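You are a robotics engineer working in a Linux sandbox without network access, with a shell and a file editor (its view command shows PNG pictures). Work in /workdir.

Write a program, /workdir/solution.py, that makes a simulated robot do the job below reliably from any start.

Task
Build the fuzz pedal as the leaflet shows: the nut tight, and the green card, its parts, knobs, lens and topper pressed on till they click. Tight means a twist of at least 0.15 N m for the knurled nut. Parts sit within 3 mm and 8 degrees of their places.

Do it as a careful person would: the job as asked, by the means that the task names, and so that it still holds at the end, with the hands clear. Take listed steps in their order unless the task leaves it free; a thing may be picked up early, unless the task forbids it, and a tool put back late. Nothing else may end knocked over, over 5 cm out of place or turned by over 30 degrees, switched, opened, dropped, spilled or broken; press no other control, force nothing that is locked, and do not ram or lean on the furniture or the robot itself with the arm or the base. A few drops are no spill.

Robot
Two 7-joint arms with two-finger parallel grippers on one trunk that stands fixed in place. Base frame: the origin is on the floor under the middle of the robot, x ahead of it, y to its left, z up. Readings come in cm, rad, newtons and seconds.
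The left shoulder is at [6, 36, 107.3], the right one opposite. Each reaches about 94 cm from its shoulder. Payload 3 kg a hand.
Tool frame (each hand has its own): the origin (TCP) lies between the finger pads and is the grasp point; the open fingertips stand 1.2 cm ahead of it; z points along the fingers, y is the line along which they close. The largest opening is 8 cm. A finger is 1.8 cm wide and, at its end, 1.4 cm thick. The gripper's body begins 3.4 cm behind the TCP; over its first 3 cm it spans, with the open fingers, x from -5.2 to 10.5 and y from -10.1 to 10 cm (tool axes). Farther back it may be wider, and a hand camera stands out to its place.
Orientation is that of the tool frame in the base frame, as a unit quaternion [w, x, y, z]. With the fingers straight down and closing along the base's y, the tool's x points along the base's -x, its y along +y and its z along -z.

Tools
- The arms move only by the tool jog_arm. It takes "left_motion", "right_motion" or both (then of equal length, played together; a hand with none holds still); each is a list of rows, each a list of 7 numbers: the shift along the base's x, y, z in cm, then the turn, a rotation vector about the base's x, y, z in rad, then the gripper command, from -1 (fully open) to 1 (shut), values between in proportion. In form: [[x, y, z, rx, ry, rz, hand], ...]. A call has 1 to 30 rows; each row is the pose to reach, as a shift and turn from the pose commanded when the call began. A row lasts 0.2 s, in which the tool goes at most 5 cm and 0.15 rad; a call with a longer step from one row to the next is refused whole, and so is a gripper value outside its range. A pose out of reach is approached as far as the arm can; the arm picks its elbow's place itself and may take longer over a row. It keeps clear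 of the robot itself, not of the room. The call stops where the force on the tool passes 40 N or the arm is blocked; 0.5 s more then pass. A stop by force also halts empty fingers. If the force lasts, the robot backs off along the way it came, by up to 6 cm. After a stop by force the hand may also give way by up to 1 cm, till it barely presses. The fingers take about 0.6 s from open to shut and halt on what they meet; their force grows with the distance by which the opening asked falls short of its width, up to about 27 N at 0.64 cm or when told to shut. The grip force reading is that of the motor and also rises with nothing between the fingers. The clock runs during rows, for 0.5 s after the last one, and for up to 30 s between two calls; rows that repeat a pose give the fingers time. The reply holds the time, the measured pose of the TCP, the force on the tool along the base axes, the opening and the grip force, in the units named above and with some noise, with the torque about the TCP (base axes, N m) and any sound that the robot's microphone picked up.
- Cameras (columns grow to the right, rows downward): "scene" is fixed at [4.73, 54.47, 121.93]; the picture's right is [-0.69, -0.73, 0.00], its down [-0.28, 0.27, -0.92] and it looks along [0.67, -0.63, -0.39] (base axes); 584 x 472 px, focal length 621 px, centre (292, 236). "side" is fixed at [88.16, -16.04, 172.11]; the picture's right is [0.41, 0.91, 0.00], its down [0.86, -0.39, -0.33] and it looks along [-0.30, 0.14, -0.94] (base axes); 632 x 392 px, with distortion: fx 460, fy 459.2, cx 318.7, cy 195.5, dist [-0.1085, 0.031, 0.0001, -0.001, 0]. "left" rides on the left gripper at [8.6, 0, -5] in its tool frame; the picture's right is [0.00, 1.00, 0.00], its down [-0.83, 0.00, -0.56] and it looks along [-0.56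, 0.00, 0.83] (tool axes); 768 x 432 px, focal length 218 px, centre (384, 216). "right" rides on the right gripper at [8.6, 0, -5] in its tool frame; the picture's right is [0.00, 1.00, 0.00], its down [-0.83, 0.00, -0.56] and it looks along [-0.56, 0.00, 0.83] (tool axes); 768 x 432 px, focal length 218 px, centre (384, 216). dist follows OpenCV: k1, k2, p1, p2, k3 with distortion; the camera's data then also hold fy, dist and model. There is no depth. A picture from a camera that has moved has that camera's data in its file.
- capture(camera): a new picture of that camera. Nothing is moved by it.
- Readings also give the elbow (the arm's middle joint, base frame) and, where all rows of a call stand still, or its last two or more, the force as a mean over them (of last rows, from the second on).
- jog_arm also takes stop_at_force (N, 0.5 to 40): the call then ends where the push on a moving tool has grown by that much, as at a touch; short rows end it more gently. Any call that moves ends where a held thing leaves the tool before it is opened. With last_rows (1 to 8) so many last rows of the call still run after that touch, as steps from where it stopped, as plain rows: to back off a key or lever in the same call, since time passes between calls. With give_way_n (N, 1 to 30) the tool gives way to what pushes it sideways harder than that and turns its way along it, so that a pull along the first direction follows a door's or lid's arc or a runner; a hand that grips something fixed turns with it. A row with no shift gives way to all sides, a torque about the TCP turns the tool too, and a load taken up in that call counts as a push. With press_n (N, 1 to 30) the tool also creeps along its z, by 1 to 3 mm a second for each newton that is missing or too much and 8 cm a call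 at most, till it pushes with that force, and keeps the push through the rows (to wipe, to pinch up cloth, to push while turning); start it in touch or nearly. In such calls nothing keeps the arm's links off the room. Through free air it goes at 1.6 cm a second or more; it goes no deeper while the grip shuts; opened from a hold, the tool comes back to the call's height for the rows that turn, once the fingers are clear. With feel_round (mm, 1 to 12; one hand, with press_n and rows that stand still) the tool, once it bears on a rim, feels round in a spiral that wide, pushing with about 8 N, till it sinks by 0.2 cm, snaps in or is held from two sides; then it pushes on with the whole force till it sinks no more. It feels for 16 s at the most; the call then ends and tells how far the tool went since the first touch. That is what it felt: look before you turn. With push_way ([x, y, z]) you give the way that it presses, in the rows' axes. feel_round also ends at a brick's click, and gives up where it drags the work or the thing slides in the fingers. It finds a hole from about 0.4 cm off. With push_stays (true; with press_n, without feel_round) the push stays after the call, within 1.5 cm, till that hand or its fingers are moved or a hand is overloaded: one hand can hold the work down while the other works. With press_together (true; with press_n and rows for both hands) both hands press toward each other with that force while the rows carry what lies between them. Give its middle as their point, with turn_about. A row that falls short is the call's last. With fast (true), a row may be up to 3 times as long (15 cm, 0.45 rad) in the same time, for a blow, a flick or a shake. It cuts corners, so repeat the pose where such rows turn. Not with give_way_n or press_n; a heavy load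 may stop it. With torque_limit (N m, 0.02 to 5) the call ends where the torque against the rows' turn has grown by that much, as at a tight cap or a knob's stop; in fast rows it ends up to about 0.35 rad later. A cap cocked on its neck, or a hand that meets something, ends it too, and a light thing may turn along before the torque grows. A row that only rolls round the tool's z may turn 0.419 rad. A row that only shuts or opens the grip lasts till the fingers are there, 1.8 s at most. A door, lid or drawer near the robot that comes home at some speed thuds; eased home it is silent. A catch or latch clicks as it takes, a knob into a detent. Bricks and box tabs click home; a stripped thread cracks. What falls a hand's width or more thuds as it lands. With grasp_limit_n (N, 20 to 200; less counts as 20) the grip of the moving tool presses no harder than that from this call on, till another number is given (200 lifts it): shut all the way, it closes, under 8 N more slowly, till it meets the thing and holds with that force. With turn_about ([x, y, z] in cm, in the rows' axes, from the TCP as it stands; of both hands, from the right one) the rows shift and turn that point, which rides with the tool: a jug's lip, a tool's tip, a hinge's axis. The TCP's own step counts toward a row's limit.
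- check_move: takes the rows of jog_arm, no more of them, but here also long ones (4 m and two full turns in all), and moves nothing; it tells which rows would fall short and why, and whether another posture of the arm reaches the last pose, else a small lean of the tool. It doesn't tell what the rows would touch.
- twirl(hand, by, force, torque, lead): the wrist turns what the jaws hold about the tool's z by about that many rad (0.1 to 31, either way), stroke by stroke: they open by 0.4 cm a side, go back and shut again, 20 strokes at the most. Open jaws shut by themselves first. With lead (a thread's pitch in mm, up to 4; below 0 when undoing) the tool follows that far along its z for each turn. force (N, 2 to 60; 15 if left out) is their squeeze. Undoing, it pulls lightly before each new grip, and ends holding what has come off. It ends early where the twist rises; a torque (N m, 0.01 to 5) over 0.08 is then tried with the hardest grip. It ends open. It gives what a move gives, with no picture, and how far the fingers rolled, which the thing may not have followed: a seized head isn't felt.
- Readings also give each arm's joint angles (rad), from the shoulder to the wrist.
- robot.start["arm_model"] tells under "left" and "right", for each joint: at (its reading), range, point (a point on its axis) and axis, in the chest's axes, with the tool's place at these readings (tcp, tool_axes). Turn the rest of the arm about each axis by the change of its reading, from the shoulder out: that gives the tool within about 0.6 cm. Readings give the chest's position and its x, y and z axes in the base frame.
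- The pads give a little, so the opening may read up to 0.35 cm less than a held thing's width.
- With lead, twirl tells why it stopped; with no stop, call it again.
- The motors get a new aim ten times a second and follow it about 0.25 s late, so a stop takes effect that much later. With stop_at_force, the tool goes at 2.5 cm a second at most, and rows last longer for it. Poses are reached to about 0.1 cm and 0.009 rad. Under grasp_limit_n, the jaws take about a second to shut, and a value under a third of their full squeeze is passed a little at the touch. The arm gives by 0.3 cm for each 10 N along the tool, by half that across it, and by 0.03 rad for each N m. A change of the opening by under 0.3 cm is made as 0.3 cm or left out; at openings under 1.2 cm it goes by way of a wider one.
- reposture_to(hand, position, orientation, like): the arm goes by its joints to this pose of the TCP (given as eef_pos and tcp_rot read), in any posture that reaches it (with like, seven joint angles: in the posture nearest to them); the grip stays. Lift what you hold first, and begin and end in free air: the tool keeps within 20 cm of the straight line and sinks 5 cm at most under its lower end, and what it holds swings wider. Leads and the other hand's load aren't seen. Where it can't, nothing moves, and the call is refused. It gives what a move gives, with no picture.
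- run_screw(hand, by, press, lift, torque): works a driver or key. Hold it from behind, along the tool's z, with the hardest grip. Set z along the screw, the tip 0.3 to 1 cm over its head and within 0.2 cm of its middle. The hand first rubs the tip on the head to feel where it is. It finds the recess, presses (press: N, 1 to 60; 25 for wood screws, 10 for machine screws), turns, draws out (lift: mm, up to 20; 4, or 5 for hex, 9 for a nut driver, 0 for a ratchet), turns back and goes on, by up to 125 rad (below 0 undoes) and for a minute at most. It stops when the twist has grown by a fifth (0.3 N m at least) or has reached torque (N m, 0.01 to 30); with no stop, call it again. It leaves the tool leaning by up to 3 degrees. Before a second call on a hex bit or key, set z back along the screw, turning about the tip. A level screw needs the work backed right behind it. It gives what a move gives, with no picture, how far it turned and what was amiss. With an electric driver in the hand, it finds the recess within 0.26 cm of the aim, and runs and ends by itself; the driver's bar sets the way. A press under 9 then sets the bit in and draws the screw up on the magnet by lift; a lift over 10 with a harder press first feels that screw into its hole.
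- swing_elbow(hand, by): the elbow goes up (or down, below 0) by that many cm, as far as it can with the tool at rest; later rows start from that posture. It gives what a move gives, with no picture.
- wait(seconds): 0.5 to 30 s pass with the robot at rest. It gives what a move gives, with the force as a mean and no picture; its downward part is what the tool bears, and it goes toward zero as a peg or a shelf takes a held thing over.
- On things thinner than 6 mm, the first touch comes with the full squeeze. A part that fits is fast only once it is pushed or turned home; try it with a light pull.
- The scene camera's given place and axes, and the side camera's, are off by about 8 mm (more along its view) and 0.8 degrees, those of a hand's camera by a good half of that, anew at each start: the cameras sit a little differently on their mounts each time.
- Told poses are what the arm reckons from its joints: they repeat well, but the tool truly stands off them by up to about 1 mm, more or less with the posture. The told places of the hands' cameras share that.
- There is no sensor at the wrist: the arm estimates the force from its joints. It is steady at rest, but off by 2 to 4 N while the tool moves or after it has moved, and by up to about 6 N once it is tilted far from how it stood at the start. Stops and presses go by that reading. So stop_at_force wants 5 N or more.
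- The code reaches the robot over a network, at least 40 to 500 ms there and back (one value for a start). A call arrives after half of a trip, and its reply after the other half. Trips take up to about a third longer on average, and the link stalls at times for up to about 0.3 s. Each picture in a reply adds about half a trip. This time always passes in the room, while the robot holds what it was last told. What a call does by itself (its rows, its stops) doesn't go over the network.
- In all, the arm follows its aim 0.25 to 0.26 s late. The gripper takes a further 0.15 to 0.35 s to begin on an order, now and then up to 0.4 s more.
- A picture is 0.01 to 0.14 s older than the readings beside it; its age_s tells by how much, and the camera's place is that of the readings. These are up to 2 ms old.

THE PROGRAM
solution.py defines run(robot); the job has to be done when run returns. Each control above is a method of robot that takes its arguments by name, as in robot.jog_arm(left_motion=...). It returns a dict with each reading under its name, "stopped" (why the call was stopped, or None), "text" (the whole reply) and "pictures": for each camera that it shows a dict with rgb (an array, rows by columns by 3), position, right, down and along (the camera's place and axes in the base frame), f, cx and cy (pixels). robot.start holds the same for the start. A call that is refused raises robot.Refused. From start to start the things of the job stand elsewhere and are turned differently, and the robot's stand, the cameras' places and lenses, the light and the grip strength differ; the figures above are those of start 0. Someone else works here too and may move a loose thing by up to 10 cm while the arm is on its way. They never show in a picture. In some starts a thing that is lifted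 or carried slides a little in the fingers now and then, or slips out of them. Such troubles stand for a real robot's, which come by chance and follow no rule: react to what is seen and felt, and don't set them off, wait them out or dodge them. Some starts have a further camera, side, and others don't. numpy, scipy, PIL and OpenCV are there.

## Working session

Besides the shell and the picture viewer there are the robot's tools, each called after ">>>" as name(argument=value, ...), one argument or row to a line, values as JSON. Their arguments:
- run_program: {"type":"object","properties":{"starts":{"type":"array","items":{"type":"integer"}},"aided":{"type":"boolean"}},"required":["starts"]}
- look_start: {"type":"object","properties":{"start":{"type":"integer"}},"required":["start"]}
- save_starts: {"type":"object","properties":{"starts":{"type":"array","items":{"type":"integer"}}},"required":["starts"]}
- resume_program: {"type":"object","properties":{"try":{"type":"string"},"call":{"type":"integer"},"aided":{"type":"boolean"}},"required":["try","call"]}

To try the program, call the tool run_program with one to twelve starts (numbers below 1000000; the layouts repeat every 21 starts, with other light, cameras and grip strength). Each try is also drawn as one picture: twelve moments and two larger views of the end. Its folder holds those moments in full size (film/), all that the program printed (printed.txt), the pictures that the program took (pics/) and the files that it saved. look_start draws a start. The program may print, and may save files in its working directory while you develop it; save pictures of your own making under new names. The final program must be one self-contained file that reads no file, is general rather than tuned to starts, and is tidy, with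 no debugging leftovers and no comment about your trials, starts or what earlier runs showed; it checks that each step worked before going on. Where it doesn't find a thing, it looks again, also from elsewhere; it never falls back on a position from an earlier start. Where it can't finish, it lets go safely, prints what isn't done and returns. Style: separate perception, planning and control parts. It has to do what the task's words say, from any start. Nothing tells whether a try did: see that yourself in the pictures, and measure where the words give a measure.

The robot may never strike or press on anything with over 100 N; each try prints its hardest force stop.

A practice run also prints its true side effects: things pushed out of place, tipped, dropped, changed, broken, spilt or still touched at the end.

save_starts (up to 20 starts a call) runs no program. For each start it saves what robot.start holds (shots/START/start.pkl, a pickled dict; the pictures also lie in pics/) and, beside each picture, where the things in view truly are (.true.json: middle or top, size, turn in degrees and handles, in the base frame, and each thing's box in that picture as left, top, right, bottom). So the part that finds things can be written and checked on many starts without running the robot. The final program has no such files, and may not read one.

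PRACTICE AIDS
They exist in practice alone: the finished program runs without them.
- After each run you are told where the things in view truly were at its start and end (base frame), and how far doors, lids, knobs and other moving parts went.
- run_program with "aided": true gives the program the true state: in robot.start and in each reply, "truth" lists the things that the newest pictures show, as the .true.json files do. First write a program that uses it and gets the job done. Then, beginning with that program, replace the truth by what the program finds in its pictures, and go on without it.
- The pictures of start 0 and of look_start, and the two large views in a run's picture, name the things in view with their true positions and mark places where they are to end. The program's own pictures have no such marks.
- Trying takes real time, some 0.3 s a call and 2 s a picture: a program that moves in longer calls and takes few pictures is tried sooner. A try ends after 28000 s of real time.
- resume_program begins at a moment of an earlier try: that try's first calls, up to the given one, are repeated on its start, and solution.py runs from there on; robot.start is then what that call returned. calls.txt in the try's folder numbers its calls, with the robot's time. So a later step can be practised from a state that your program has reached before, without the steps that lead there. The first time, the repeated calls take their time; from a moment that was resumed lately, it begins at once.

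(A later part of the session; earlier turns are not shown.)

```bash
cd /workdir && cat src/00_head.py src/10_geometry.py src/20_hand.py src/30_kit.py
```

```text
"""Builds the fuzz pedal as its leaflet shows.

The file has five parts: geometry, the models of the hand and the kit, perception, planning and control.
The job itself, step by step, stands at the end.
"""
from contextlib import suppress
from functools import cached_property, lru_cache
from itertools import islice, product

import cv2
import numpy as np
from scipy.optimize import least_squares
from scipy.spatial.transform import Rotation

# ---------------------------------------------------------------------------
# Geometry (cm and radians; the hand's yaw and pitch are in degrees)
# ---------------------------------------------------------------------------

X, Y, Z = np.eye(3)


def turn(vector):
    return Rotation.from_rotvec(vector).as_matrix()


def spin(degrees, axis=Z):
    return turn(np.radians(degrees) * np.asarray(axis, float))


def unit(v):
    return v / np.linalg.norm(v, axis=-1, keepdims=True)


def heading(v):
    return np.degrees(np.arctan2(v[1], v[0]))


def wrap(degrees, period=360):
    return (degrees + period / 2) % period - period / 2


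def angle_between(a, b):
    return np.degrees(np.arccos(np.clip(np.dot(unit(a), unit(b)), -1, 1)))


def degrees_apart(first, second):
    return np.degrees(np.arccos(np.clip((np.trace(first @ second.T) - 1) / 2, -1, 1)))


@lru_cache(maxsize=4096)
def tool_axes(yaw, pitch=0.0):
    """Fingers down and closing level; a positive pitch raises the hand's camera."""
    return spin(yaw) @ spin(pitch, Y) @ np.diag([-1.0, 1.0, -1.0])


class Pose:
    """A rigid frame. Calling it takes points from that frame to the outer one."""

    def __init__(self, pos=(0, 0, 0), rot=np.eye(3)):
        self.pos, self.rot = np.array(pos, float), rot

    def __call__(self, points):
        return np.asarray(points, float) @ self.rot.T + self.pos

    def __matmul__(self, other):
        return Pose(self(other.pos), self.rot @ other.rot)

    def local(self, points):
        return (np.asarray(points, float) - self.pos) @ self.rot

    def inverse(self):
        return Pose(-self.pos @ self.rot, self.rot.T)

    def shifted(self, by):
        return Pose(self.pos + by, self.rot)

    @property
    def yaw(self):
        return heading(self.rot[:, 0])

    @property
    def tilt(self):
        return angle_between(self.rot[:, 2], Z)


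def rectangle(length, width, x=0.0, y=0.0):
    return np.array([[1, 1], [-1, 1], [-1, -1], [1, -1]]) * [length / 2, width / 2] + [x, y]


def circle(diameter, x=0.0, y=0.0, sides=20):
    a = np.arange(sides) * 2 * np.pi / sides
    return np.column_stack([np.cos(a), np.sin(a)]) * diameter / 2 + [x, y]


def lifted(outline, z):
    return np.column_stack([outline, np.full(len(outline), z)])


class Shape:
    """A thing's model: convex prisms, which block the view and the hand, and samples along its edges."""

    def __init__(self, spacing=0.25):
        self.spacing = spacing
        self.corners, self.planes = [], []
        self.samples = np.zeros((0, 13))  # point, tangent, both faces' normals, seen only as an outline

    def line(self, a, b, face=Z, other=None, smooth=False):
        a, b = np.array(a, float), np.array(b, float)
        n = max(1, int(round(np.linalg.norm(b - a) / self.spacing)))
        points = a + np.outer((np.arange(n) + 0.5) / n, b - a)
        rest = np.concatenate([unit(b - a), face, face if other is None else other, [smooth]])
        self.samples = np.vstack([self.samples, np.column_stack([points, np.tile(rest, (n, 1))])])
        return self

    def mark(self, outline, z, face=Z):
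        """A flat figure, such as a hole's rim or a printed patch."""
        points = lifted(outline, z)
        for a, b in zip(points, np.roll(points, -1, 0)):
            self.line(a, b, face)
        return self

    def prism(self, outline, z0, z1, edges="top sides foot"):
        low, high = lifted(outline, z0), lifted(outline, z1)
        walls = unit(np.cross(np.roll(low, -1, 0) - low, Z))
        normals = np.vstack([walls, Z, -Z])
        self.corners.append(np.vstack([low, high]))
        self.planes.append(np.column_stack([normals, np.append((walls * low).sum(1), [z1, -z0])]))
        for i in range(len(low)):
            j = (i + 1) % len(low)
            if "top" in edges:
                self.line(high[i], high[j], Z, walls[i])
            if "foot" in edges:
                self.line(low[i], low[j], -Z, walls[i])
            if "sides" in edges:
                self.line(low[i], high[i], walls[i - 1], walls[i], smooth=len(low) > 4)
        return self

    def joined(self, other, pose, edges=True):
        """Takes in another shape, which stands at a pose in this one's frame."""
        for corners, planes in zip(other.corners, other.planes):
            normals = planes[:, :3] @ pose.rot.T
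            self.corners.append(pose(corners))
            self.planes.append(np.column_stack([normals, planes[:, 3] + normals @ pose.pos]))
        if edges:
            s = other.samples
            turned = [s[:, i:i + 3] @ pose.rot.T for i in (3, 6, 9)]
            self.samples = np.vstack([self.samples, np.column_stack([pose(s[:, :3]), *turned, s[:, 12]])])
        return self

    def facing(self, eye):
        """The samples turned toward an eye."""
        s = self.samples
        toward = eye - s[:, :3]
        first, second = (s[:, 6:9] * toward).sum(1) > 0, (s[:, 9:12] * toward).sum(1) > 0
        return s[np.where(s[:, 12] > 0, first != second, first | second)]

    def hides(self, eye, points, margin=-0.02):
        """Which points lie behind one of the prisms, seen from an eye."""
        hidden = np.zeros(len(points), bool)
        if len(points) == 0:
            return hidden
        low, high = np.minimum(points.min(0), eye), np.maximum(points.max(0), eye)
        for planes, corners in zip(self.planes, self.corners):
            if (corners.min(0) > high).any() or (corners.max(0) + margin < low).any():
                continue
            room = planes[:, 3] + margin - planes[:, :3] @ eye
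            rate = (points - eye) @ planes[:, :3].T
            t = room / np.where(np.abs(rate) < 1e-9, 1e-9, rate)
            enter = np.where(rate < 0, t, 0).max(1)
            leave = np.where(rate >= 0, t, 0.995).min(1)
            hidden |= enter < np.minimum(leave, 0.995)
        return hidden
# ---------------------------------------------------------------------------
# Model of the hand (tool frame)
# ---------------------------------------------------------------------------

SHOULDERS = {"left": np.array([6.0, 36.0, 107.3]), "right": np.array([6.0, -36.0, 107.3])}
CAMERA_MOUNT = Pose([8.62, 0.0, -5.05], spin(-34.2, Y) @ spin(90))
FINGERTIP, WRIST = 1.22, -20.7

# Cuts through a finger and through the rest of the hand: z, x from and to, y from and to.
FINGER_CUTS = [(FINGERTIP, -0.88, 0.88, 0.0, 1.35), (-0.55, -0.9, 0.9, 0.0, 1.5),
               (-2.1, -1.03, 1.03, 0.0, 2.6), (-3.5, -1.05, 1.05, 0.0, 2.6)]
BODY_CUTS = [[(-3.45, -1.6, 1.6, -9.7, 9.7), (-3.9, -2.3, 2.3, -10.1, 10.1), (-10.0, -3.2, 3.2, -10.4, 10.4)],
             [(-4.6, -5.3, 0.0, -1.8, 1.8), (-10.0, -5.3, 0.0, -1.8, 1.8)],
             [(-4.8, 7.0, 9.5, -1.4, 1.4), (-7.0, 4.0, 11.3, -1.4, 1.4), (-10.0, 2.0, 9.5, -1.4, 1.4)],
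             [(-10.0, -5.5, 5.5, -5.5, 5.5), (-28.0, -6.5, 6.5, -6.5, 6.5)]]

# Straight edges of a shut finger, and of the gripper's body, that the hand's own camera sees.
FINGER_EDGES = np.array([[[0.687, -0.596, 1.077], [0.631, -0.147, 1.112]],
                         [[0.917, -1.415, 0.91], [0.932, -1.426, -0.301]],
                         [[0.902, -0.927, 0.802], [0.923, -0.928, -0.365]],
                         [[0.937, -1.573, -0.669], [1.029, -2.288, -1.882]],
                         [[1.061, -2.524, -2.219], [1.062, -2.53, -3.07]],
                         [[0.804, -0.789, -0.645], [-0.409, -0.79, -0.642]],
                         [[-0.879, -0.774, -0.596], [-0.904, -1.184, -1.36]]])
BODY_EDGE = np.array([[1.568, -6.0, -3.505], [1.568, 6.0, -3.505]])


def cut_corners(cut):
    z, x0, x1, y0, y1 = cut
    return np.array([[x0, y0, z], [x1, y0, z], [x1, y1, z], [x0, y1, z]])


def both_fingers(points, opening):
    moved = points + Y * opening / 2
    return moved, moved * [1, -1, 1]


def skin(cuts, spacing):
    """Points spread over the sides and the tip of a body given by its cuts."""
    def spread(a, b):
        return np.linspace(a, b, 2 + int(np.abs(b - a).max() / spacing))

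    rings = [cut_corners(c) for c in cuts]
    points = [spread(a, b) for a, b in zip(spread(rings[0][0], rings[0][1]), spread(rings[0][3], rings[0][2]))]
    for first, second in zip(rings, rings[1:]):
        for ring in np.linspace(first, second, 2 + int(abs(second[0, 2] - first[0, 2]) / (2 * spacing)))[1:]:
            points += [spread(ring[i - 1], ring[i])[1:] for i in range(4)]
    return np.vstack(points)


FINGER_SKIN = skin(FINGER_CUTS, 0.22)
BODY_SKIN = np.vstack([skin(cuts, 0.7 if cuts[0][0] > -10 else 2.0) for cuts in BODY_CUTS])


@lru_cache(maxsize=32)
def hand_edges(opening):
    shape = Shape(0.12)
    for edge in FINGER_EDGES * [1, -1, 1]:
        for a, b in both_fingers(edge, opening):
            shape.line(a, b, X)
    shape.spacing = 0.5
    return shape.line(*BODY_EDGE, X)
# ---------------------------------------------------------------------------
# Models of the kit. The pedal's x runs from the switch to the pots; its heights count from the mat.
# ---------------------------------------------------------------------------

TABLE_Z, MAT_Z = 75.0, 76.0
MAT_SIZE, NEST_SIZE = np.array([21.0, 66.0]), np.array([14.7, 7.5])
BACK_X = 13.2  # from the mat's middle to where the leaflet may begin
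POSTS = [(5.6, -2.0), (5.6, 2.0), (-5.6, -2.0), (-5.6, 2.0)]
POTS = [(4.6, -1.4), (4.6, 1.4), (2.0, 0.0)]
LAMP, SWITCH = (-1.0, 0.0), (-4.2, 0.0)
SOCKETS = {"red capacitor": (0.32, -1.73), "yellow capacitor": (-2.09, -1.73), "chip": (-1.0, 1.54)}
PLATE_Z, CARD_Z, COVER_Z = 0.3, 2.2, 4.0


def rim_points(outline, spacing):
    """Points along an outline, and the outward normal at each."""
    points, normals = [], []
    for a, b in zip(outline, np.roll(outline, -1, 0)):
        row = np.linspace(a, b, 2 + int(np.linalg.norm(b - a) / spacing))[:-1]
        points.append(row)
        normals.append(np.tile(unit((b - a)[::-1] * [1, -1]), (len(row), 1)))
    return np.vstack(points), np.vstack(normals)


class Kind:
    """A sort of part. Its frame lies in its middle; x is its length or pointer, z is up once it is fitted.

    A keyed part has a front; a blank one has a top that does not show.
    """

    def __init__(self, name, size, tint, count=1, round_=False, keyed=False, either_way_up=False, blank=False):
        self.name, self.size, self.tint, self.count = name, np.array(size, float), tint, count
        self.round, self.keyed, self.either_way_up, self.blank = round_, keyed, either_way_up, blank
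        self.half = self.size[2] / 2
        self.radius = np.linalg.norm(self.size[1:] if round_ else self.size) / 2
        self.large = self.radius > 5
        self.outline = circle(size[0], sides=16) if round_ else rectangle(*size[:2])
        self.press = (self.half * Z, 0.0)  # where fingertips push it home, and how far apart they are
        self.probes = {}
        spacing = 0.15 * max(self.size) ** 0.5
        self.shape = Shape(spacing)
        rim = rim_points(self.outline, spacing)[0]
        self.skin = np.vstack([lifted(rim, z) for z in np.linspace(-self.half, self.half, 2 + int(size[2] / spacing))]
                              + [lifted(rim[::2] * share, z) for share in (0.25, 0.5, 0.75) for z in (-self.half, self.half)])

    @property
    def plain(self):
        """Whether it is one body with nothing standing on it."""
        return len(self.shape.planes) == 1

    def uprightness(self, rot):
        return abs(rot[2, 2]) if self.either_way_up else rot[2, 2]

    def twin(self, rot, like):
        """Of the turns in which the part looks as it does in this one, the one nearest to another."""
        rolled = self.round and abs(rot[2, 2]) < 0.3
        flips = [np.eye(3)] + [spin(180, X)] * int(self.blank or self.either_way_up or rolled)
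        spins = [0] if self.keyed and not rolled else range(0, 360, 5 if self.round else 180)
        return max((rot @ flip @ spin(angle) for flip in flips for angle in spins), key=lambda r: np.sum(r * like))

    def solid(self, edges="top sides foot"):
        self.shape.prism(self.outline, -self.half, self.half, edges)
        return self

    def bored(self, diameter, ends=(-1, 1)):
        for end in ends:
            self.shape.mark(circle(diameter, sides=12), end * self.half, end * Z)
        return self

    def paint(self, tint, points, normals):
        """Spots whose colour is known."""
        rows = np.column_stack([points, np.broadcast_to(normals, np.shape(points))])
        self.probes[tint] = np.vstack([self.probes.get(tint, rows[:0]), rows])
        return self

    def paint_ends(self, outline, tint=None):
        for end in (-1, 1):
            self.paint(tint or self.tint, lifted(outline, end * self.half), end * Z)
        return self

    def painted(self, share=0.5):
        """Gives the part its colour all round: on the walls, and on a ring on each end."""
        following = np.roll(self.outline, -1, 0)
        for a, b in list(zip(self.outline, following))[::2 if self.round else 1]:
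            spots = np.linspace(a, b, 3 if self.round else 4)[1:-1]
            self.paint(self.tint, np.vstack([lifted(spots, z * self.half) for z in (-0.4, 0.4)]),
                       unit(np.append((b - a)[::-1] * [1, -1], 0)))
        return self.paint_ends(share * (self.outline[1::2] if self.round else rim_points(self.outline, self.size[1])[0]))


POINTER_Z = 0.82


def make_knob():
    kind = Kind("knob", (1.86, 1.86, 1.47), "black", 3, round_=True, keyed=True).solid().bored(0.62, [-1]).painted(0.72)
    kind.shape.mark(rectangle(0.7, 0.2, 0.5), POINTER_Z)
    return kind.paint("light", [[x, 0, POINTER_Z] for x in (0.35, 0.5, 0.65)], Z)


def make_washer(name, diameter, bore, height):
    kind = Kind(name, (diameter, diameter, height), "light", round_=True, either_way_up=True).solid().bored(bore)
    kind.press = (kind.half * Z, 1.7)
    return kind.paint_ends(circle(1.9, sides=8))


def make_chip():
    kind = Kind("chip", (1.98, 0.8, 0.82), "black", keyed=True).solid(edges="")
    body = Shape(0.15).prism(rectangle(1.97, 0.65), 0.0, 0.4, "top sides").mark(circle(0.37, 0.73, sides=8), 0.43)
    for side in (-1, 1):
        body.line([0.985 * side, -0.3, 0], [0.985 * side, 0.3, 0], side * X, -Z)
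        for x in np.linspace(-0.95, 0.95, 16):  # the edges of the pins
            body.line([x, 0.39 * side, -0.2], [x, 0.39 * side, 0.0], side * Y)
        kind.paint("black", [[x, 0.33 * side, 0.31] for x in (-0.6, 0, 0.6)], side * Y)
        kind.paint("black", [[0.98 * side, y, 0.2] for y in (-0.12, 0.12)], side * X)
    kind.shape.samples = body.samples
    kind.paint("black", [[x, y, 0.4] for x in (-0.75, -0.25, 0.25) for y in (-0.13, 0.13)], Z)
    kind.paint("black", [[x, 0, 0.0] for x in (-0.6, 0, 0.6)], -Z)
    return kind.paint("light", [[0.73, 0, 0.43]], Z)


def make_battery():
    kind = Kind("battery", (4.62, 2.58, 1.7), "blue", keyed=True, either_way_up=True).solid()
    seam = Shape(0.3).prism(rectangle(2, 2.58, 0.08), -kind.half, kind.half).samples
    kind.shape.samples = np.vstack([kind.shape.samples, seam[seam[:, 0] > 1.07]])
    kind.paint_ends(rectangle(1.6, 1.9, -0.2)).paint_ends(rectangle(0.4, 1.6, 1.7), "light")
    kind.paint_ends(rectangle(1.6, 1.9, -0.2), "navy")
    for side in (-1, 1):
        kind.paint("blue", [[x, 1.29 * side, 0] for x in (-1.6, -0.6, 0.4)], side * Y)
        kind.paint("light", [[1.7, 1.29 * side, 0]], side * Y)
    return kind


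def make_card():
    kind = Kind("card", (12.2, 5.0, 0.16), "green", keyed=True).solid("top")
    kind.shape.mark(kind.outline, -kind.half, -Z)
    shape, face = kind.shape, kind.half
    shape.spacing = 0.2
    for post in POSTS:
        shape.mark(circle(0.59, *post, 10), face).mark(circle(0.59, *post, 10), -face, -Z)
    for pot in POTS:
        shape.prism(circle(1.63, *pot), face, 1.52, "top").prism(circle(0.59, *pot, 12), 1.52, 2.82, "sides")
    for name, socket in SOCKETS.items():
        shape.prism(rectangle(2.3 if name == "chip" else 2.05, 1.09, *socket), face, 0.42, "top")
    shape.prism(circle(0.51, *LAMP, 12), face, 2.62, "sides").prism(rectangle(1.78, 1.78, *SWITCH), face, 1.51, "top")
    shape.prism(circle(1.21, *SWITCH), 1.51, 2.92, "sides").prism(circle(0.87, *SWITCH), 2.92, 3.7, "top")
    kind.press = (np.array([*LAMP, 0.42]), 2.0)
    kind.paint("green", lifted([(x, 2.2) for x in (-4, -2.8, 1, 2.5)] + [(0.3, -0.5), (-2.3, 0), (3.2, -2.2)], face), Z)
    kind.paint("green", lifted([*POTS, SWITCH, *SOCKETS.values()], -face), -Z)
    return kind.paint("light", lifted(np.array(POTS) + [0, 0.55], 1.52), Z)


def make_cover():
    kind = Kind("cover", (13.0, 5.8, 3.7), "orange", keyed=True).solid().painted(0.85)
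    kind.shape.spacing = 0.2
    holes = [(pot, 0.78) for pot in POTS] + [(LAMP, 0.66), (SWITCH, 1.35)]
    for place, diameter in holes:
        kind.shape.mark(circle(diameter, *place, 12), kind.half)
    spots = [place for place, _ in holes]
    return kind.paint("black", lifted(spots, kind.half), Z).paint("black", lifted(spots, kind.half - 0.1), -Z)


KINDS = {kind.name: kind for kind in [
    Kind("spacer", (1.0, 1.0, 1.9), "light", 4, round_=True, either_way_up=True).solid().bored(0.56).painted(0.78),
    make_battery(),
    make_card(),
    Kind("yellow capacitor", (1.78, 0.78, 1.19), "yellow", blank=True).solid().painted(),
    Kind("red capacitor", (1.78, 0.78, 1.19), "red", blank=True).solid().painted(),
    make_chip(),
    make_cover(),
    make_washer("washer", 2.44, 1.3, 0.29),
    make_washer("nut", 2.6, 1.25, 0.78),
    make_knob(),
    Kind("topper", (2.22, 2.22, 1.02), "green", round_=True).solid().bored(0.95, [-1]).painted(0.7),
    Kind("lens", (1.3, 1.3, 1.04), "red", round_=True).solid().bored(0.55, [-1]).painted(0.7)]}


def make_mat():
    """The mat with the rests that are fixed on it."""
    shape = Shape(1.0).prism(rectangle(*MAT_SIZE), TABLE_Z - MAT_Z, 0, "top")
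    shape.prism(rectangle(3.0, 1.8, 6.2, -8.5), 0, 0.6, "").prism(circle(1.8, 5.8, -21.5), 0, 0.9, "")
    for x in (-3.0, 3.0):
        shape.prism(rectangle(0.8, 3.2, x, 19.2), 0, 0.9, "")
    for x, y in product((-1.8, -6.6), (25.5, 30.1)):
        shape.prism(circle(0.4, x, y, 8), 0, 0.75, "")
    return shape


def make_nest():
    """The wooden frame with the pedal's base in it."""
    shape = Shape().prism(rectangle(*NEST_SIZE), 0, PLATE_Z, "top").mark(rectangle(13.06, 5.86), PLATE_Z)
    for post in POSTS:
        shape.prism(circle(0.47, *post, 12), PLATE_Z, 2.7, "sides")
    for end, side in product((-1, 1), repeat=2):
        shape.prism(rectangle(1.55, 0.2, 2.0 * end, 1.5 * side), PLATE_Z, 0.9, "")
        shape.prism(rectangle(1.8, 0.2, 3.7 * end, 2.6 * side), PLATE_Z, 0.75, "")
        shape.prism(rectangle(0.2, 1.6, 2.68 * end, 0.8 * side), PLATE_Z, 0.9, "")
    return shape


MAT, NEST = make_mat(), make_nest()


class Seat:
    """A place in the pedal. Its heights are those of the part's underside.

    The part meets the pedal at entry, sinks to rest by itself, and, if it has to be made fast, goes on to home.
    Within slack above rest, it has found the way in; feel is how widely (mm) the hand may have to feel for that.
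    A part too thin for the fingers to follow it all the way is let go at release.
    """

    def __init__(self, name, place, entry, rest, home=None, slack=None, feel=3, release=None):
        self.kind, self.place, self.feel = KINDS[name], place, feel
        self.entry, self.rest, self.home, self.slack = entry, rest, home, slack or (entry - rest) / 2
        self.release = release or rest

    def pose(self, height):
        return Pose([*self.place, height + self.kind.half])

    def holds(self, pose):
        """Whether a part at this pose, in the pedal's frame, sits here the right way round."""
        kind, off = self.kind, pose.pos - self.pose(self.rest).pos
        askew = abs(wrap(pose.yaw, 360 if kind.keyed else 180)) * (kind.keyed or not kind.round)
        return (np.linalg.norm(off[:2]) < 0.25 and off[2] < max(0.25, self.slack)
                and kind.uprightness(pose.rot) > 0.99 and askew < 5)


SEATS = ([Seat("spacer", post, 2.75, PLATE_Z, feel=4) for post in POSTS]
         + [Seat("battery", (-0.1, 0), 0.95, PLATE_Z), Seat("card", (0, 0), 2.75, 2.3, CARD_Z)]
         + [Seat(name, socket, 2.7, 2.5, 2.36, feel=2) for name, socket in SOCKETS.items()]
         + [Seat("cover", (0, 0), 2.7, PLATE_Z, slack=0.2), Seat("washer", SWITCH, 6.0, COVER_Z, slack=0.6, release=4.3),
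            Seat("nut", SWITCH, 6.0, 4.9, 4.3, slack=0.15)]
         + [Seat("knob", pot, 5.1, 4.3, 4.1) for pot in POTS]
         + [Seat("topper", SWITCH, 6.0, 5.5, 5.3), Seat("lens", LAMP, 4.9, 4.1, COVER_Z)])
```

```bash
cd /workdir && cat src/35_relief.py src/40_view.py
```

```text
class Relief:
    """A height map of a rectangle of the bench. Nothing is taken to be hollow below."""

    def __init__(self, centre, reach, cell):
        self.corner, self.cell = np.asarray(centre)[:2] - reach, cell
        rows, columns = np.round(2 * np.broadcast_to(reach, 2) / cell).astype(int) + 1
        self.heights = np.full((rows, columns), TABLE_Z, np.float32)

    def add(self, shape, pose):
        for corners in shape.corners:
            points = pose(corners)
            cells = (points[:, :2] - self.corner) / self.cell
            low = np.maximum(np.floor(cells.min(0)).astype(int), 0)
            high = np.maximum(np.ceil(cells.max(0)).astype(int) + 1, 0)
            patch = self.heights[low[0]:high[0], low[1]:high[1]]
            if patch.size:
                inside = np.zeros(patch.shape, np.uint8)
                cv2.fillConvexPoly(inside, cv2.convexHull(np.round((cells - low)[:, ::-1] * 16).astype(np.int32)), 1, shift=4)
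                np.maximum(patch, inside * np.float32(points[:, 2].max()), out=patch)
        return self

    def widened(self, margin):
        size = 2 * round(margin / self.cell) + 1
        return cv2.dilate(self.heights, cv2.getStructuringElement(cv2.MORPH_ELLIPSE, (size, size)))

    def cells(self, points):
        cells = ((points[..., :2] - self.corner) / self.cell + 0.5).astype(np.int32)
        rows, columns = self.heights.shape
        return np.clip(cells[..., 0], 0, rows - 1), np.clip(cells[..., 1], 0, columns - 1)

    def at(self, points, heights=None):
        return (self.heights if heights is None else heights)[self.cells(points)]

    def lifts(self, points, maps):
        """For each of some maps like this one, how far the points have to rise to lie above it."""
        cells = self.cells(points)
        return np.array([(heights[cells] - points[:, 2]).max() for heights in maps])
# ---------------------------------------------------------------------------
# Perception: pictures, and models fitted to them
# ---------------------------------------------------------------------------

def blur(image, sigma):
    return cv2.GaussianBlur(image, (0, 0), sigma)


def pick_pixels(image, uv):
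    """The image at pixel positions of any shape; zero outside. Bytes count from nought to one."""
    count, width = uv.size // 2, 1024
    places = np.zeros((count // width + 1, width, 2), np.float32)
    places.reshape(-1, 2)[:count] = uv.reshape(-1, 2)
    values = cv2.remap(image, places, None, cv2.INTER_LINEAR)
    values = values.reshape(-1, *image.shape[2:])[:count].reshape(uv.shape[:-1] + image.shape[2:])
    return values / np.float32(255) if image.dtype == np.uint8 else values


def ramp(x, low, high):
    return np.clip((x - low) / (high - low), 0, 1)


def doubled(normals):
    """Directions as double angles, which makes opposite ones equal."""
    return np.stack([normals[..., 0] ** 2 - normals[..., 1] ** 2, 2 * normals[..., 0] * normals[..., 1]], -1)


def tint_map(image, name):
    """How much each pixel of a colour-balanced image looks like a named colour, in light or in shade."""
    r, g, b = cv2.split(image)
    top = np.maximum(np.maximum(r, g), b)
    scale = top + 0.06
    return {"red": lambda: ramp((r - g - 1.2 * np.abs(g - b)) / scale, 0.2, 0.4),
            "orange": lambda: ramp(np.minimum(r - g, 1.8 * (g - b)) / scale, 0.2, 0.3),
            "yellow": lambda: ramp((g - b - 0.8 * np.abs(r - g)) / scale, 0.14, 0.28),
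            "green": lambda: ramp((g - np.maximum(r, b)) / scale, 0.08, 0.22),
            "blue": lambda: ramp(np.minimum(b - g, 1.5 * (g - r)) / scale, 0.05, 0.14),
            "navy": lambda: ramp((g - r) / scale, 0.17, 0.23) * ramp((b - g) / scale, 0.1, 0.18),
            "black": lambda: ramp(top, 0.5, 0.36) * ramp(np.abs(b - r) / scale, 0.32, 0.2),
            "light": lambda: ramp(top, 0.22, 0.42) * ramp(np.ptp(image, axis=2) / scale, 0.36, 0.2)}[name]()


class Camera:
    """What has been learned about a hand camera: where it sits on the hand, and its colour balance."""

    def __init__(self):
        self.mount = CAMERA_MOUNT
        self.gain = np.full(3, 1 / 190, np.float32)


class View:
    """A picture from a hand camera, with the hand's pose and opening."""

    def __init__(self, picture, camera, hand, opening):
        self.picture, self.camera, self.hand, self.opening = picture, camera, hand, opening
        self.raw, self.focal, self.centre = picture["rgb"], picture["f"], np.array([picture["cx"], picture["cy"]]) - 0.5
        self.eye, self.tints = hand @ camera.mount, {}

    def renewed(self, hand=None):
        """The same picture under the camera's present calibration, optionally with the hand put elsewhere."""
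        return View(self.picture, self.camera, hand or self.hand, self.opening)

    def project(self, points):
        q = self.eye.local(points)
        return q[..., :2] / np.maximum(q[..., 2:], 0.05) * self.focal + self.centre

    def on_level(self, uv, z):
        """Where the rays through some pixels meet a level plane."""
        rays = lifted((uv - self.centre) / self.focal, 1.0) @ self.eye.rot.T
        return self.eye.pos + rays * (z - self.eye.pos[2]) / np.minimum(rays[:, 2:], -0.1)

    def scale(self, point):
        """Pixels per cm at a point."""
        return self.focal / max(self.eye.local(point)[2], 1.0)

    @cached_property
    def image(self):
        return blur(self.raw.astype(np.float32) * self.camera.gain, 0.7)

    @cached_property
    def clear(self):
        """Full where the hand itself does not fill the picture."""
        mask = np.zeros(self.raw.shape[:2], np.uint8)
        mask[3:-3, 3:-3] = 255
        rings = [cut_corners(cut) for cut in FINGER_CUTS]
        for first, second in zip(rings, rings[1:]):
            for corners in both_fingers(np.vstack([first, second]), self.opening):
                cv2.fillConvexPoly(mask, cv2.convexHull(self.project(self.hand(corners)).round().astype(np.int32)), 0)
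        mask[int(self.project(self.hand(BODY_EDGE))[:, 1].min()) - 2:] = 0
        return cv2.erode(mask, np.ones((3, 3), np.uint8))

    def sees(self, points):
        return pick_pixels(self.clear, self.project(points)) > 0.99

    @cached_property
    def edges(self):
        """Per pixel, the edge's direction as a double angle; its length is near one on the crest of a clear edge."""
        level = np.sqrt(self.image + 0.02)
        gx, gy = cv2.Sobel(level, -1, 1, 0, scale=0.125), cv2.Sobel(level, -1, 0, 1, scale=0.125)
        xx, yy, xy = (gx * gx).sum(2), (gy * gy).sum(2), (gx * gy).sum(2)
        norm = 1.6 * blur(xx + yy, 1.8) + 0.018 ** 2
        return np.dstack([(xx - yy) / norm, 2 * xy / norm])

    @cached_property
    def soft_edges(self):
        return 1.3 * blur(self.edges, 1.0)

    @cached_property
    def speckle(self):
        """High where edges of several directions lie close together, as round a small thing; zero along a line."""
        edges = self.edges * (self.clear[..., None] > 0)
        return blur(np.linalg.norm(edges, axis=2), 5.0) - np.linalg.norm(blur(edges, 5.0), axis=2)

    def tint(self, name):
        if name not in self.tints:
            self.tints[name] = (255 * tint_map(self.image, name)).round().astype(np.uint8)
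        return self.tints[name]

    def edge_normals(self, points, tangents):
        uv = self.project(points)
        along = unit(self.project(points + 0.01 * tangents) - uv + 1e-9)
        return uv, along[..., ::-1] * [1, -1]

    def nearest_edges(self, uv, normals, reach):
        """For each pixel position, the offset along its normal to the clearest edge near by, and a trust in it."""
        steps = np.arange(-reach - 1, reach + 1.01, 0.5)
        profile = pick_pixels(self.image, uv[:, None] + normals[:, None] * steps[:, None])
        slope = np.linalg.norm(profile[:, 2:] - profile[:, :-2], axis=2)
        left, middle, right = slope[:, :-2], slope[:, 1:-1], slope[:, 2:]
        noise = 0.025 + 0.045 * np.sqrt(profile.mean((1, 2)))[:, None]
        trust = (middle >= np.maximum(left, right)) * middle ** 2 / (middle ** 2 + noise ** 2)
        best = (trust * middle ** 0.3 * np.exp(-0.5 * (steps[2:-2] / (0.8 * reach)) ** 2)).argmax(1)
        at = np.arange(len(uv)), best
        bend = np.minimum(left[at] - 2 * middle[at] + right[at], -1e-6)
        return steps[2:-2][best] + np.clip(0.25 * (left[at] - right[at]) / bend, -0.5, 0.5), trust[at]


def visible_samples(shape, pose, view, blockers=(), masked=True):
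    """Points and tangents of the edges that a view should show."""
    eye = pose.local(view.eye.pos)
    samples = shape.facing(eye)
    keep = np.ones(len(samples), bool)
    if len(shape.planes) > 1:
        keep &= ~shape.hides(eye, samples[:, :3])
    points = pose(samples[:, :3])
    for other, where in blockers:
        keep &= ~other.hides(where.local(view.eye.pos), where.local(points), -0.05)
    if masked:
        keep &= view.sees(points)
    return points[keep], samples[keep, 3:6] @ pose.rot.T


def measure_edges(shape, pose, view, reach, blockers=(), masked=True):
    """For each visible sample: its point, how its picture moves with it, the offset to the edge found, and a trust."""
    points, tangents = visible_samples(shape, pose, view, blockers, masked)
    uv, normals = view.edge_normals(points, tangents)
    q = view.eye.local(points)
    pull = np.column_stack([normals, -(normals * q[:, :2]).sum(1) / q[:, 2]]) * view.focal / q[:, 2:]
    return (points, pull @ view.eye.rot.T, *view.nearest_edges(uv, normals, reach))


def robust_step(rows, offsets, trusts, reach, play, moved):
    """The change that best explains the offsets, outliers aside, and the share of the edges that it meets."""
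    rows, offsets, trusts = np.vstack(rows), np.concatenate(offsets), np.concatenate(trusts)
    step, width = np.zeros(len(play)), 0.3 * reach
    for _ in range(5):
        weights = 0.3 * trusts / (1 + ((offsets - rows @ step) / width) ** 2) ** 1.5 / width ** 2
        step = np.linalg.solve(rows.T @ (rows * weights[:, None]) + np.diag(play ** -2),
                               rows.T @ (weights * offsets) - moved / play ** 2)
    return step, float(np.sum(trusts * np.exp(-0.5 * ((offsets - rows @ step) / 0.8) ** 2)) / (len(trusts) + 1))


def fit(shape, pose, views, play, reaches=(4, 3, 2, 2), axes=np.eye(3), blockers=(), masked=True):
    """Draws a model onto the edges in some views. Returns its pose and the share of its edges that were met.

    play holds how far the pose may be off: three shifts (cm) along the axes and three turns (degrees) about them.
    shape may be a function of the view.
    """
    play = np.concatenate([play[:3], np.radians(play[3:])]) + 1e-6
    moved, met = np.zeros(6), 0.0
    for reach in reaches:
        points, pulls, offsets, trusts = zip(*(
            measure_edges(shape(view) if callable(shape) else shape, pose, view, reach, blockers, masked) for view in views))
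        rows = [np.hstack([pull @ axes, np.cross(p - pose.pos, pull) @ axes]) for p, pull in zip(points, pulls)]
        step, met = robust_step(rows, offsets, trusts, reach, play, moved)
        moved += step
        pose = Pose(pose.pos + axes @ step[:3], turn(axes @ step[3:]) @ pose.rot)
    return pose, met


def edge_scores(shape, pose, shifts, view, field, masked=True):
    """How well a field of edges follows the model when it is moved by each of the shifts."""
    points, tangents = visible_samples(shape, pose, view, masked=masked)
    directions = doubled(view.edge_normals(points, tangents)[1])
    return (pick_pixels(field, view.project(points + shifts[:, None])) * directions).sum((1, 2)) / (len(points) + 1)


def grid(radius, step, axes=(X, Y)):
    ticks = np.arange(-round(radius / step), round(radius / step) + 1) * step
    shifts = np.array(list(product(ticks, repeat=len(axes)))) @ np.array(axes)
    return shifts[np.linalg.norm(shifts, axis=1) <= radius + step / 2]


def calibrate_mount(camera, views):
    """Finds where the camera truly sits, from the fingers in its pictures. Returns the share of their edges met."""
    camera.mount = CAMERA_MOUNT
    views = [view.renewed(Pose()) for view in views]

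    def fingers(view):
        return hand_edges(round(view.opening, 2))

    shifts = grid(1.1, 0.12, (X, Y, Z))
    score = sum(edge_scores(fingers(v), Pose(), shifts, v, blur(v.edges, 2.0), masked=False)
                for v in views[::max(1, len(views) // 4)])
    starts = []
    for shift in shifts[np.argsort(-score)[:150]]:
        if len(starts) < 4 and all(np.linalg.norm(shift - other) > 0.25 for other in starts):
            starts.append(shift)
    pose, met = max((fit(fingers, Pose(shift), views, (1, 1, 1, 0.6, 0.6, 0.6), (6, 5, 4, 3, 2, 2), masked=False)
                     for shift in starts), key=lambda result: result[1])
    camera.mount = pose.inverse() @ CAMERA_MOUNT
    return met


def refine_mount(camera, views, solids):
    """Refines the camera's place on the hand by the fingers and by things that stand level at known heights."""
    play = np.array([0.5, 0.5, 0.5, 0.02, 0.02, 0.02] + [0.5, 0.5, 0.05] * len(solids))
    shapes, poses = map(list, zip(*solids))
    moved = np.zeros(len(play))
    for reach in (5, 4, 3, 2, 2):
        rows, offsets, trusts = [], [], []
        for view in views:
            view.eye = view.hand @ camera.mount
            for i, (shape, pose) in enumerate([*zip(shapes, poses), (hand_edges(round(view.opening, 2)), view.hand)]):
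                on_bench = i < len(solids)
                others = [solid for j, solid in enumerate(zip(shapes, poses)) if j != i and on_bench]
                points, pull, offset, trust = measure_edges(shape, pose, view, reach, others, masked=on_bench)
                row = np.zeros((len(points), len(play)))
                row[:, :6] = -np.hstack([pull @ view.hand.rot, np.cross(points - view.eye.pos, pull) @ view.hand.rot])
                if on_bench:
                    row[:, 6 + 3 * i:9 + 3 * i] = np.column_stack([pull[:, :2], np.cross(points - pose.pos, pull)[:, 2]])
                rows.append(row)
                offsets.append(offset)
                trusts.append(trust)
        step, _ = robust_step(rows, offsets, trusts, reach, play, moved)
        moved += step
        camera.mount = Pose(camera.mount.pos + step[:3], turn(step[3:6]) @ camera.mount.rot)
        poses = [Pose(pose.pos + [dx, dy, 0], turn(angle * Z) @ pose.rot)
                 for pose, (dx, dy, angle) in zip(poses, step[6:].reshape(-1, 3))]


def balance_colours(camera, views):
    """Scales the camera's colours so that the well-lit grey bench reads one in each of them."""
    pixels = np.vstack([view.raw[view.clear > 0][::23] for view in views]).astype(np.float32)
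    pixels = pixels[(np.ptp(pixels, axis=1) < 0.25 * pixels.max(1)) & (pixels.max(1) < 252)]
    camera.gain = 1 / np.median(pixels[pixels.sum(1) > np.percentile(pixels.sum(1), 45)], axis=0)
```

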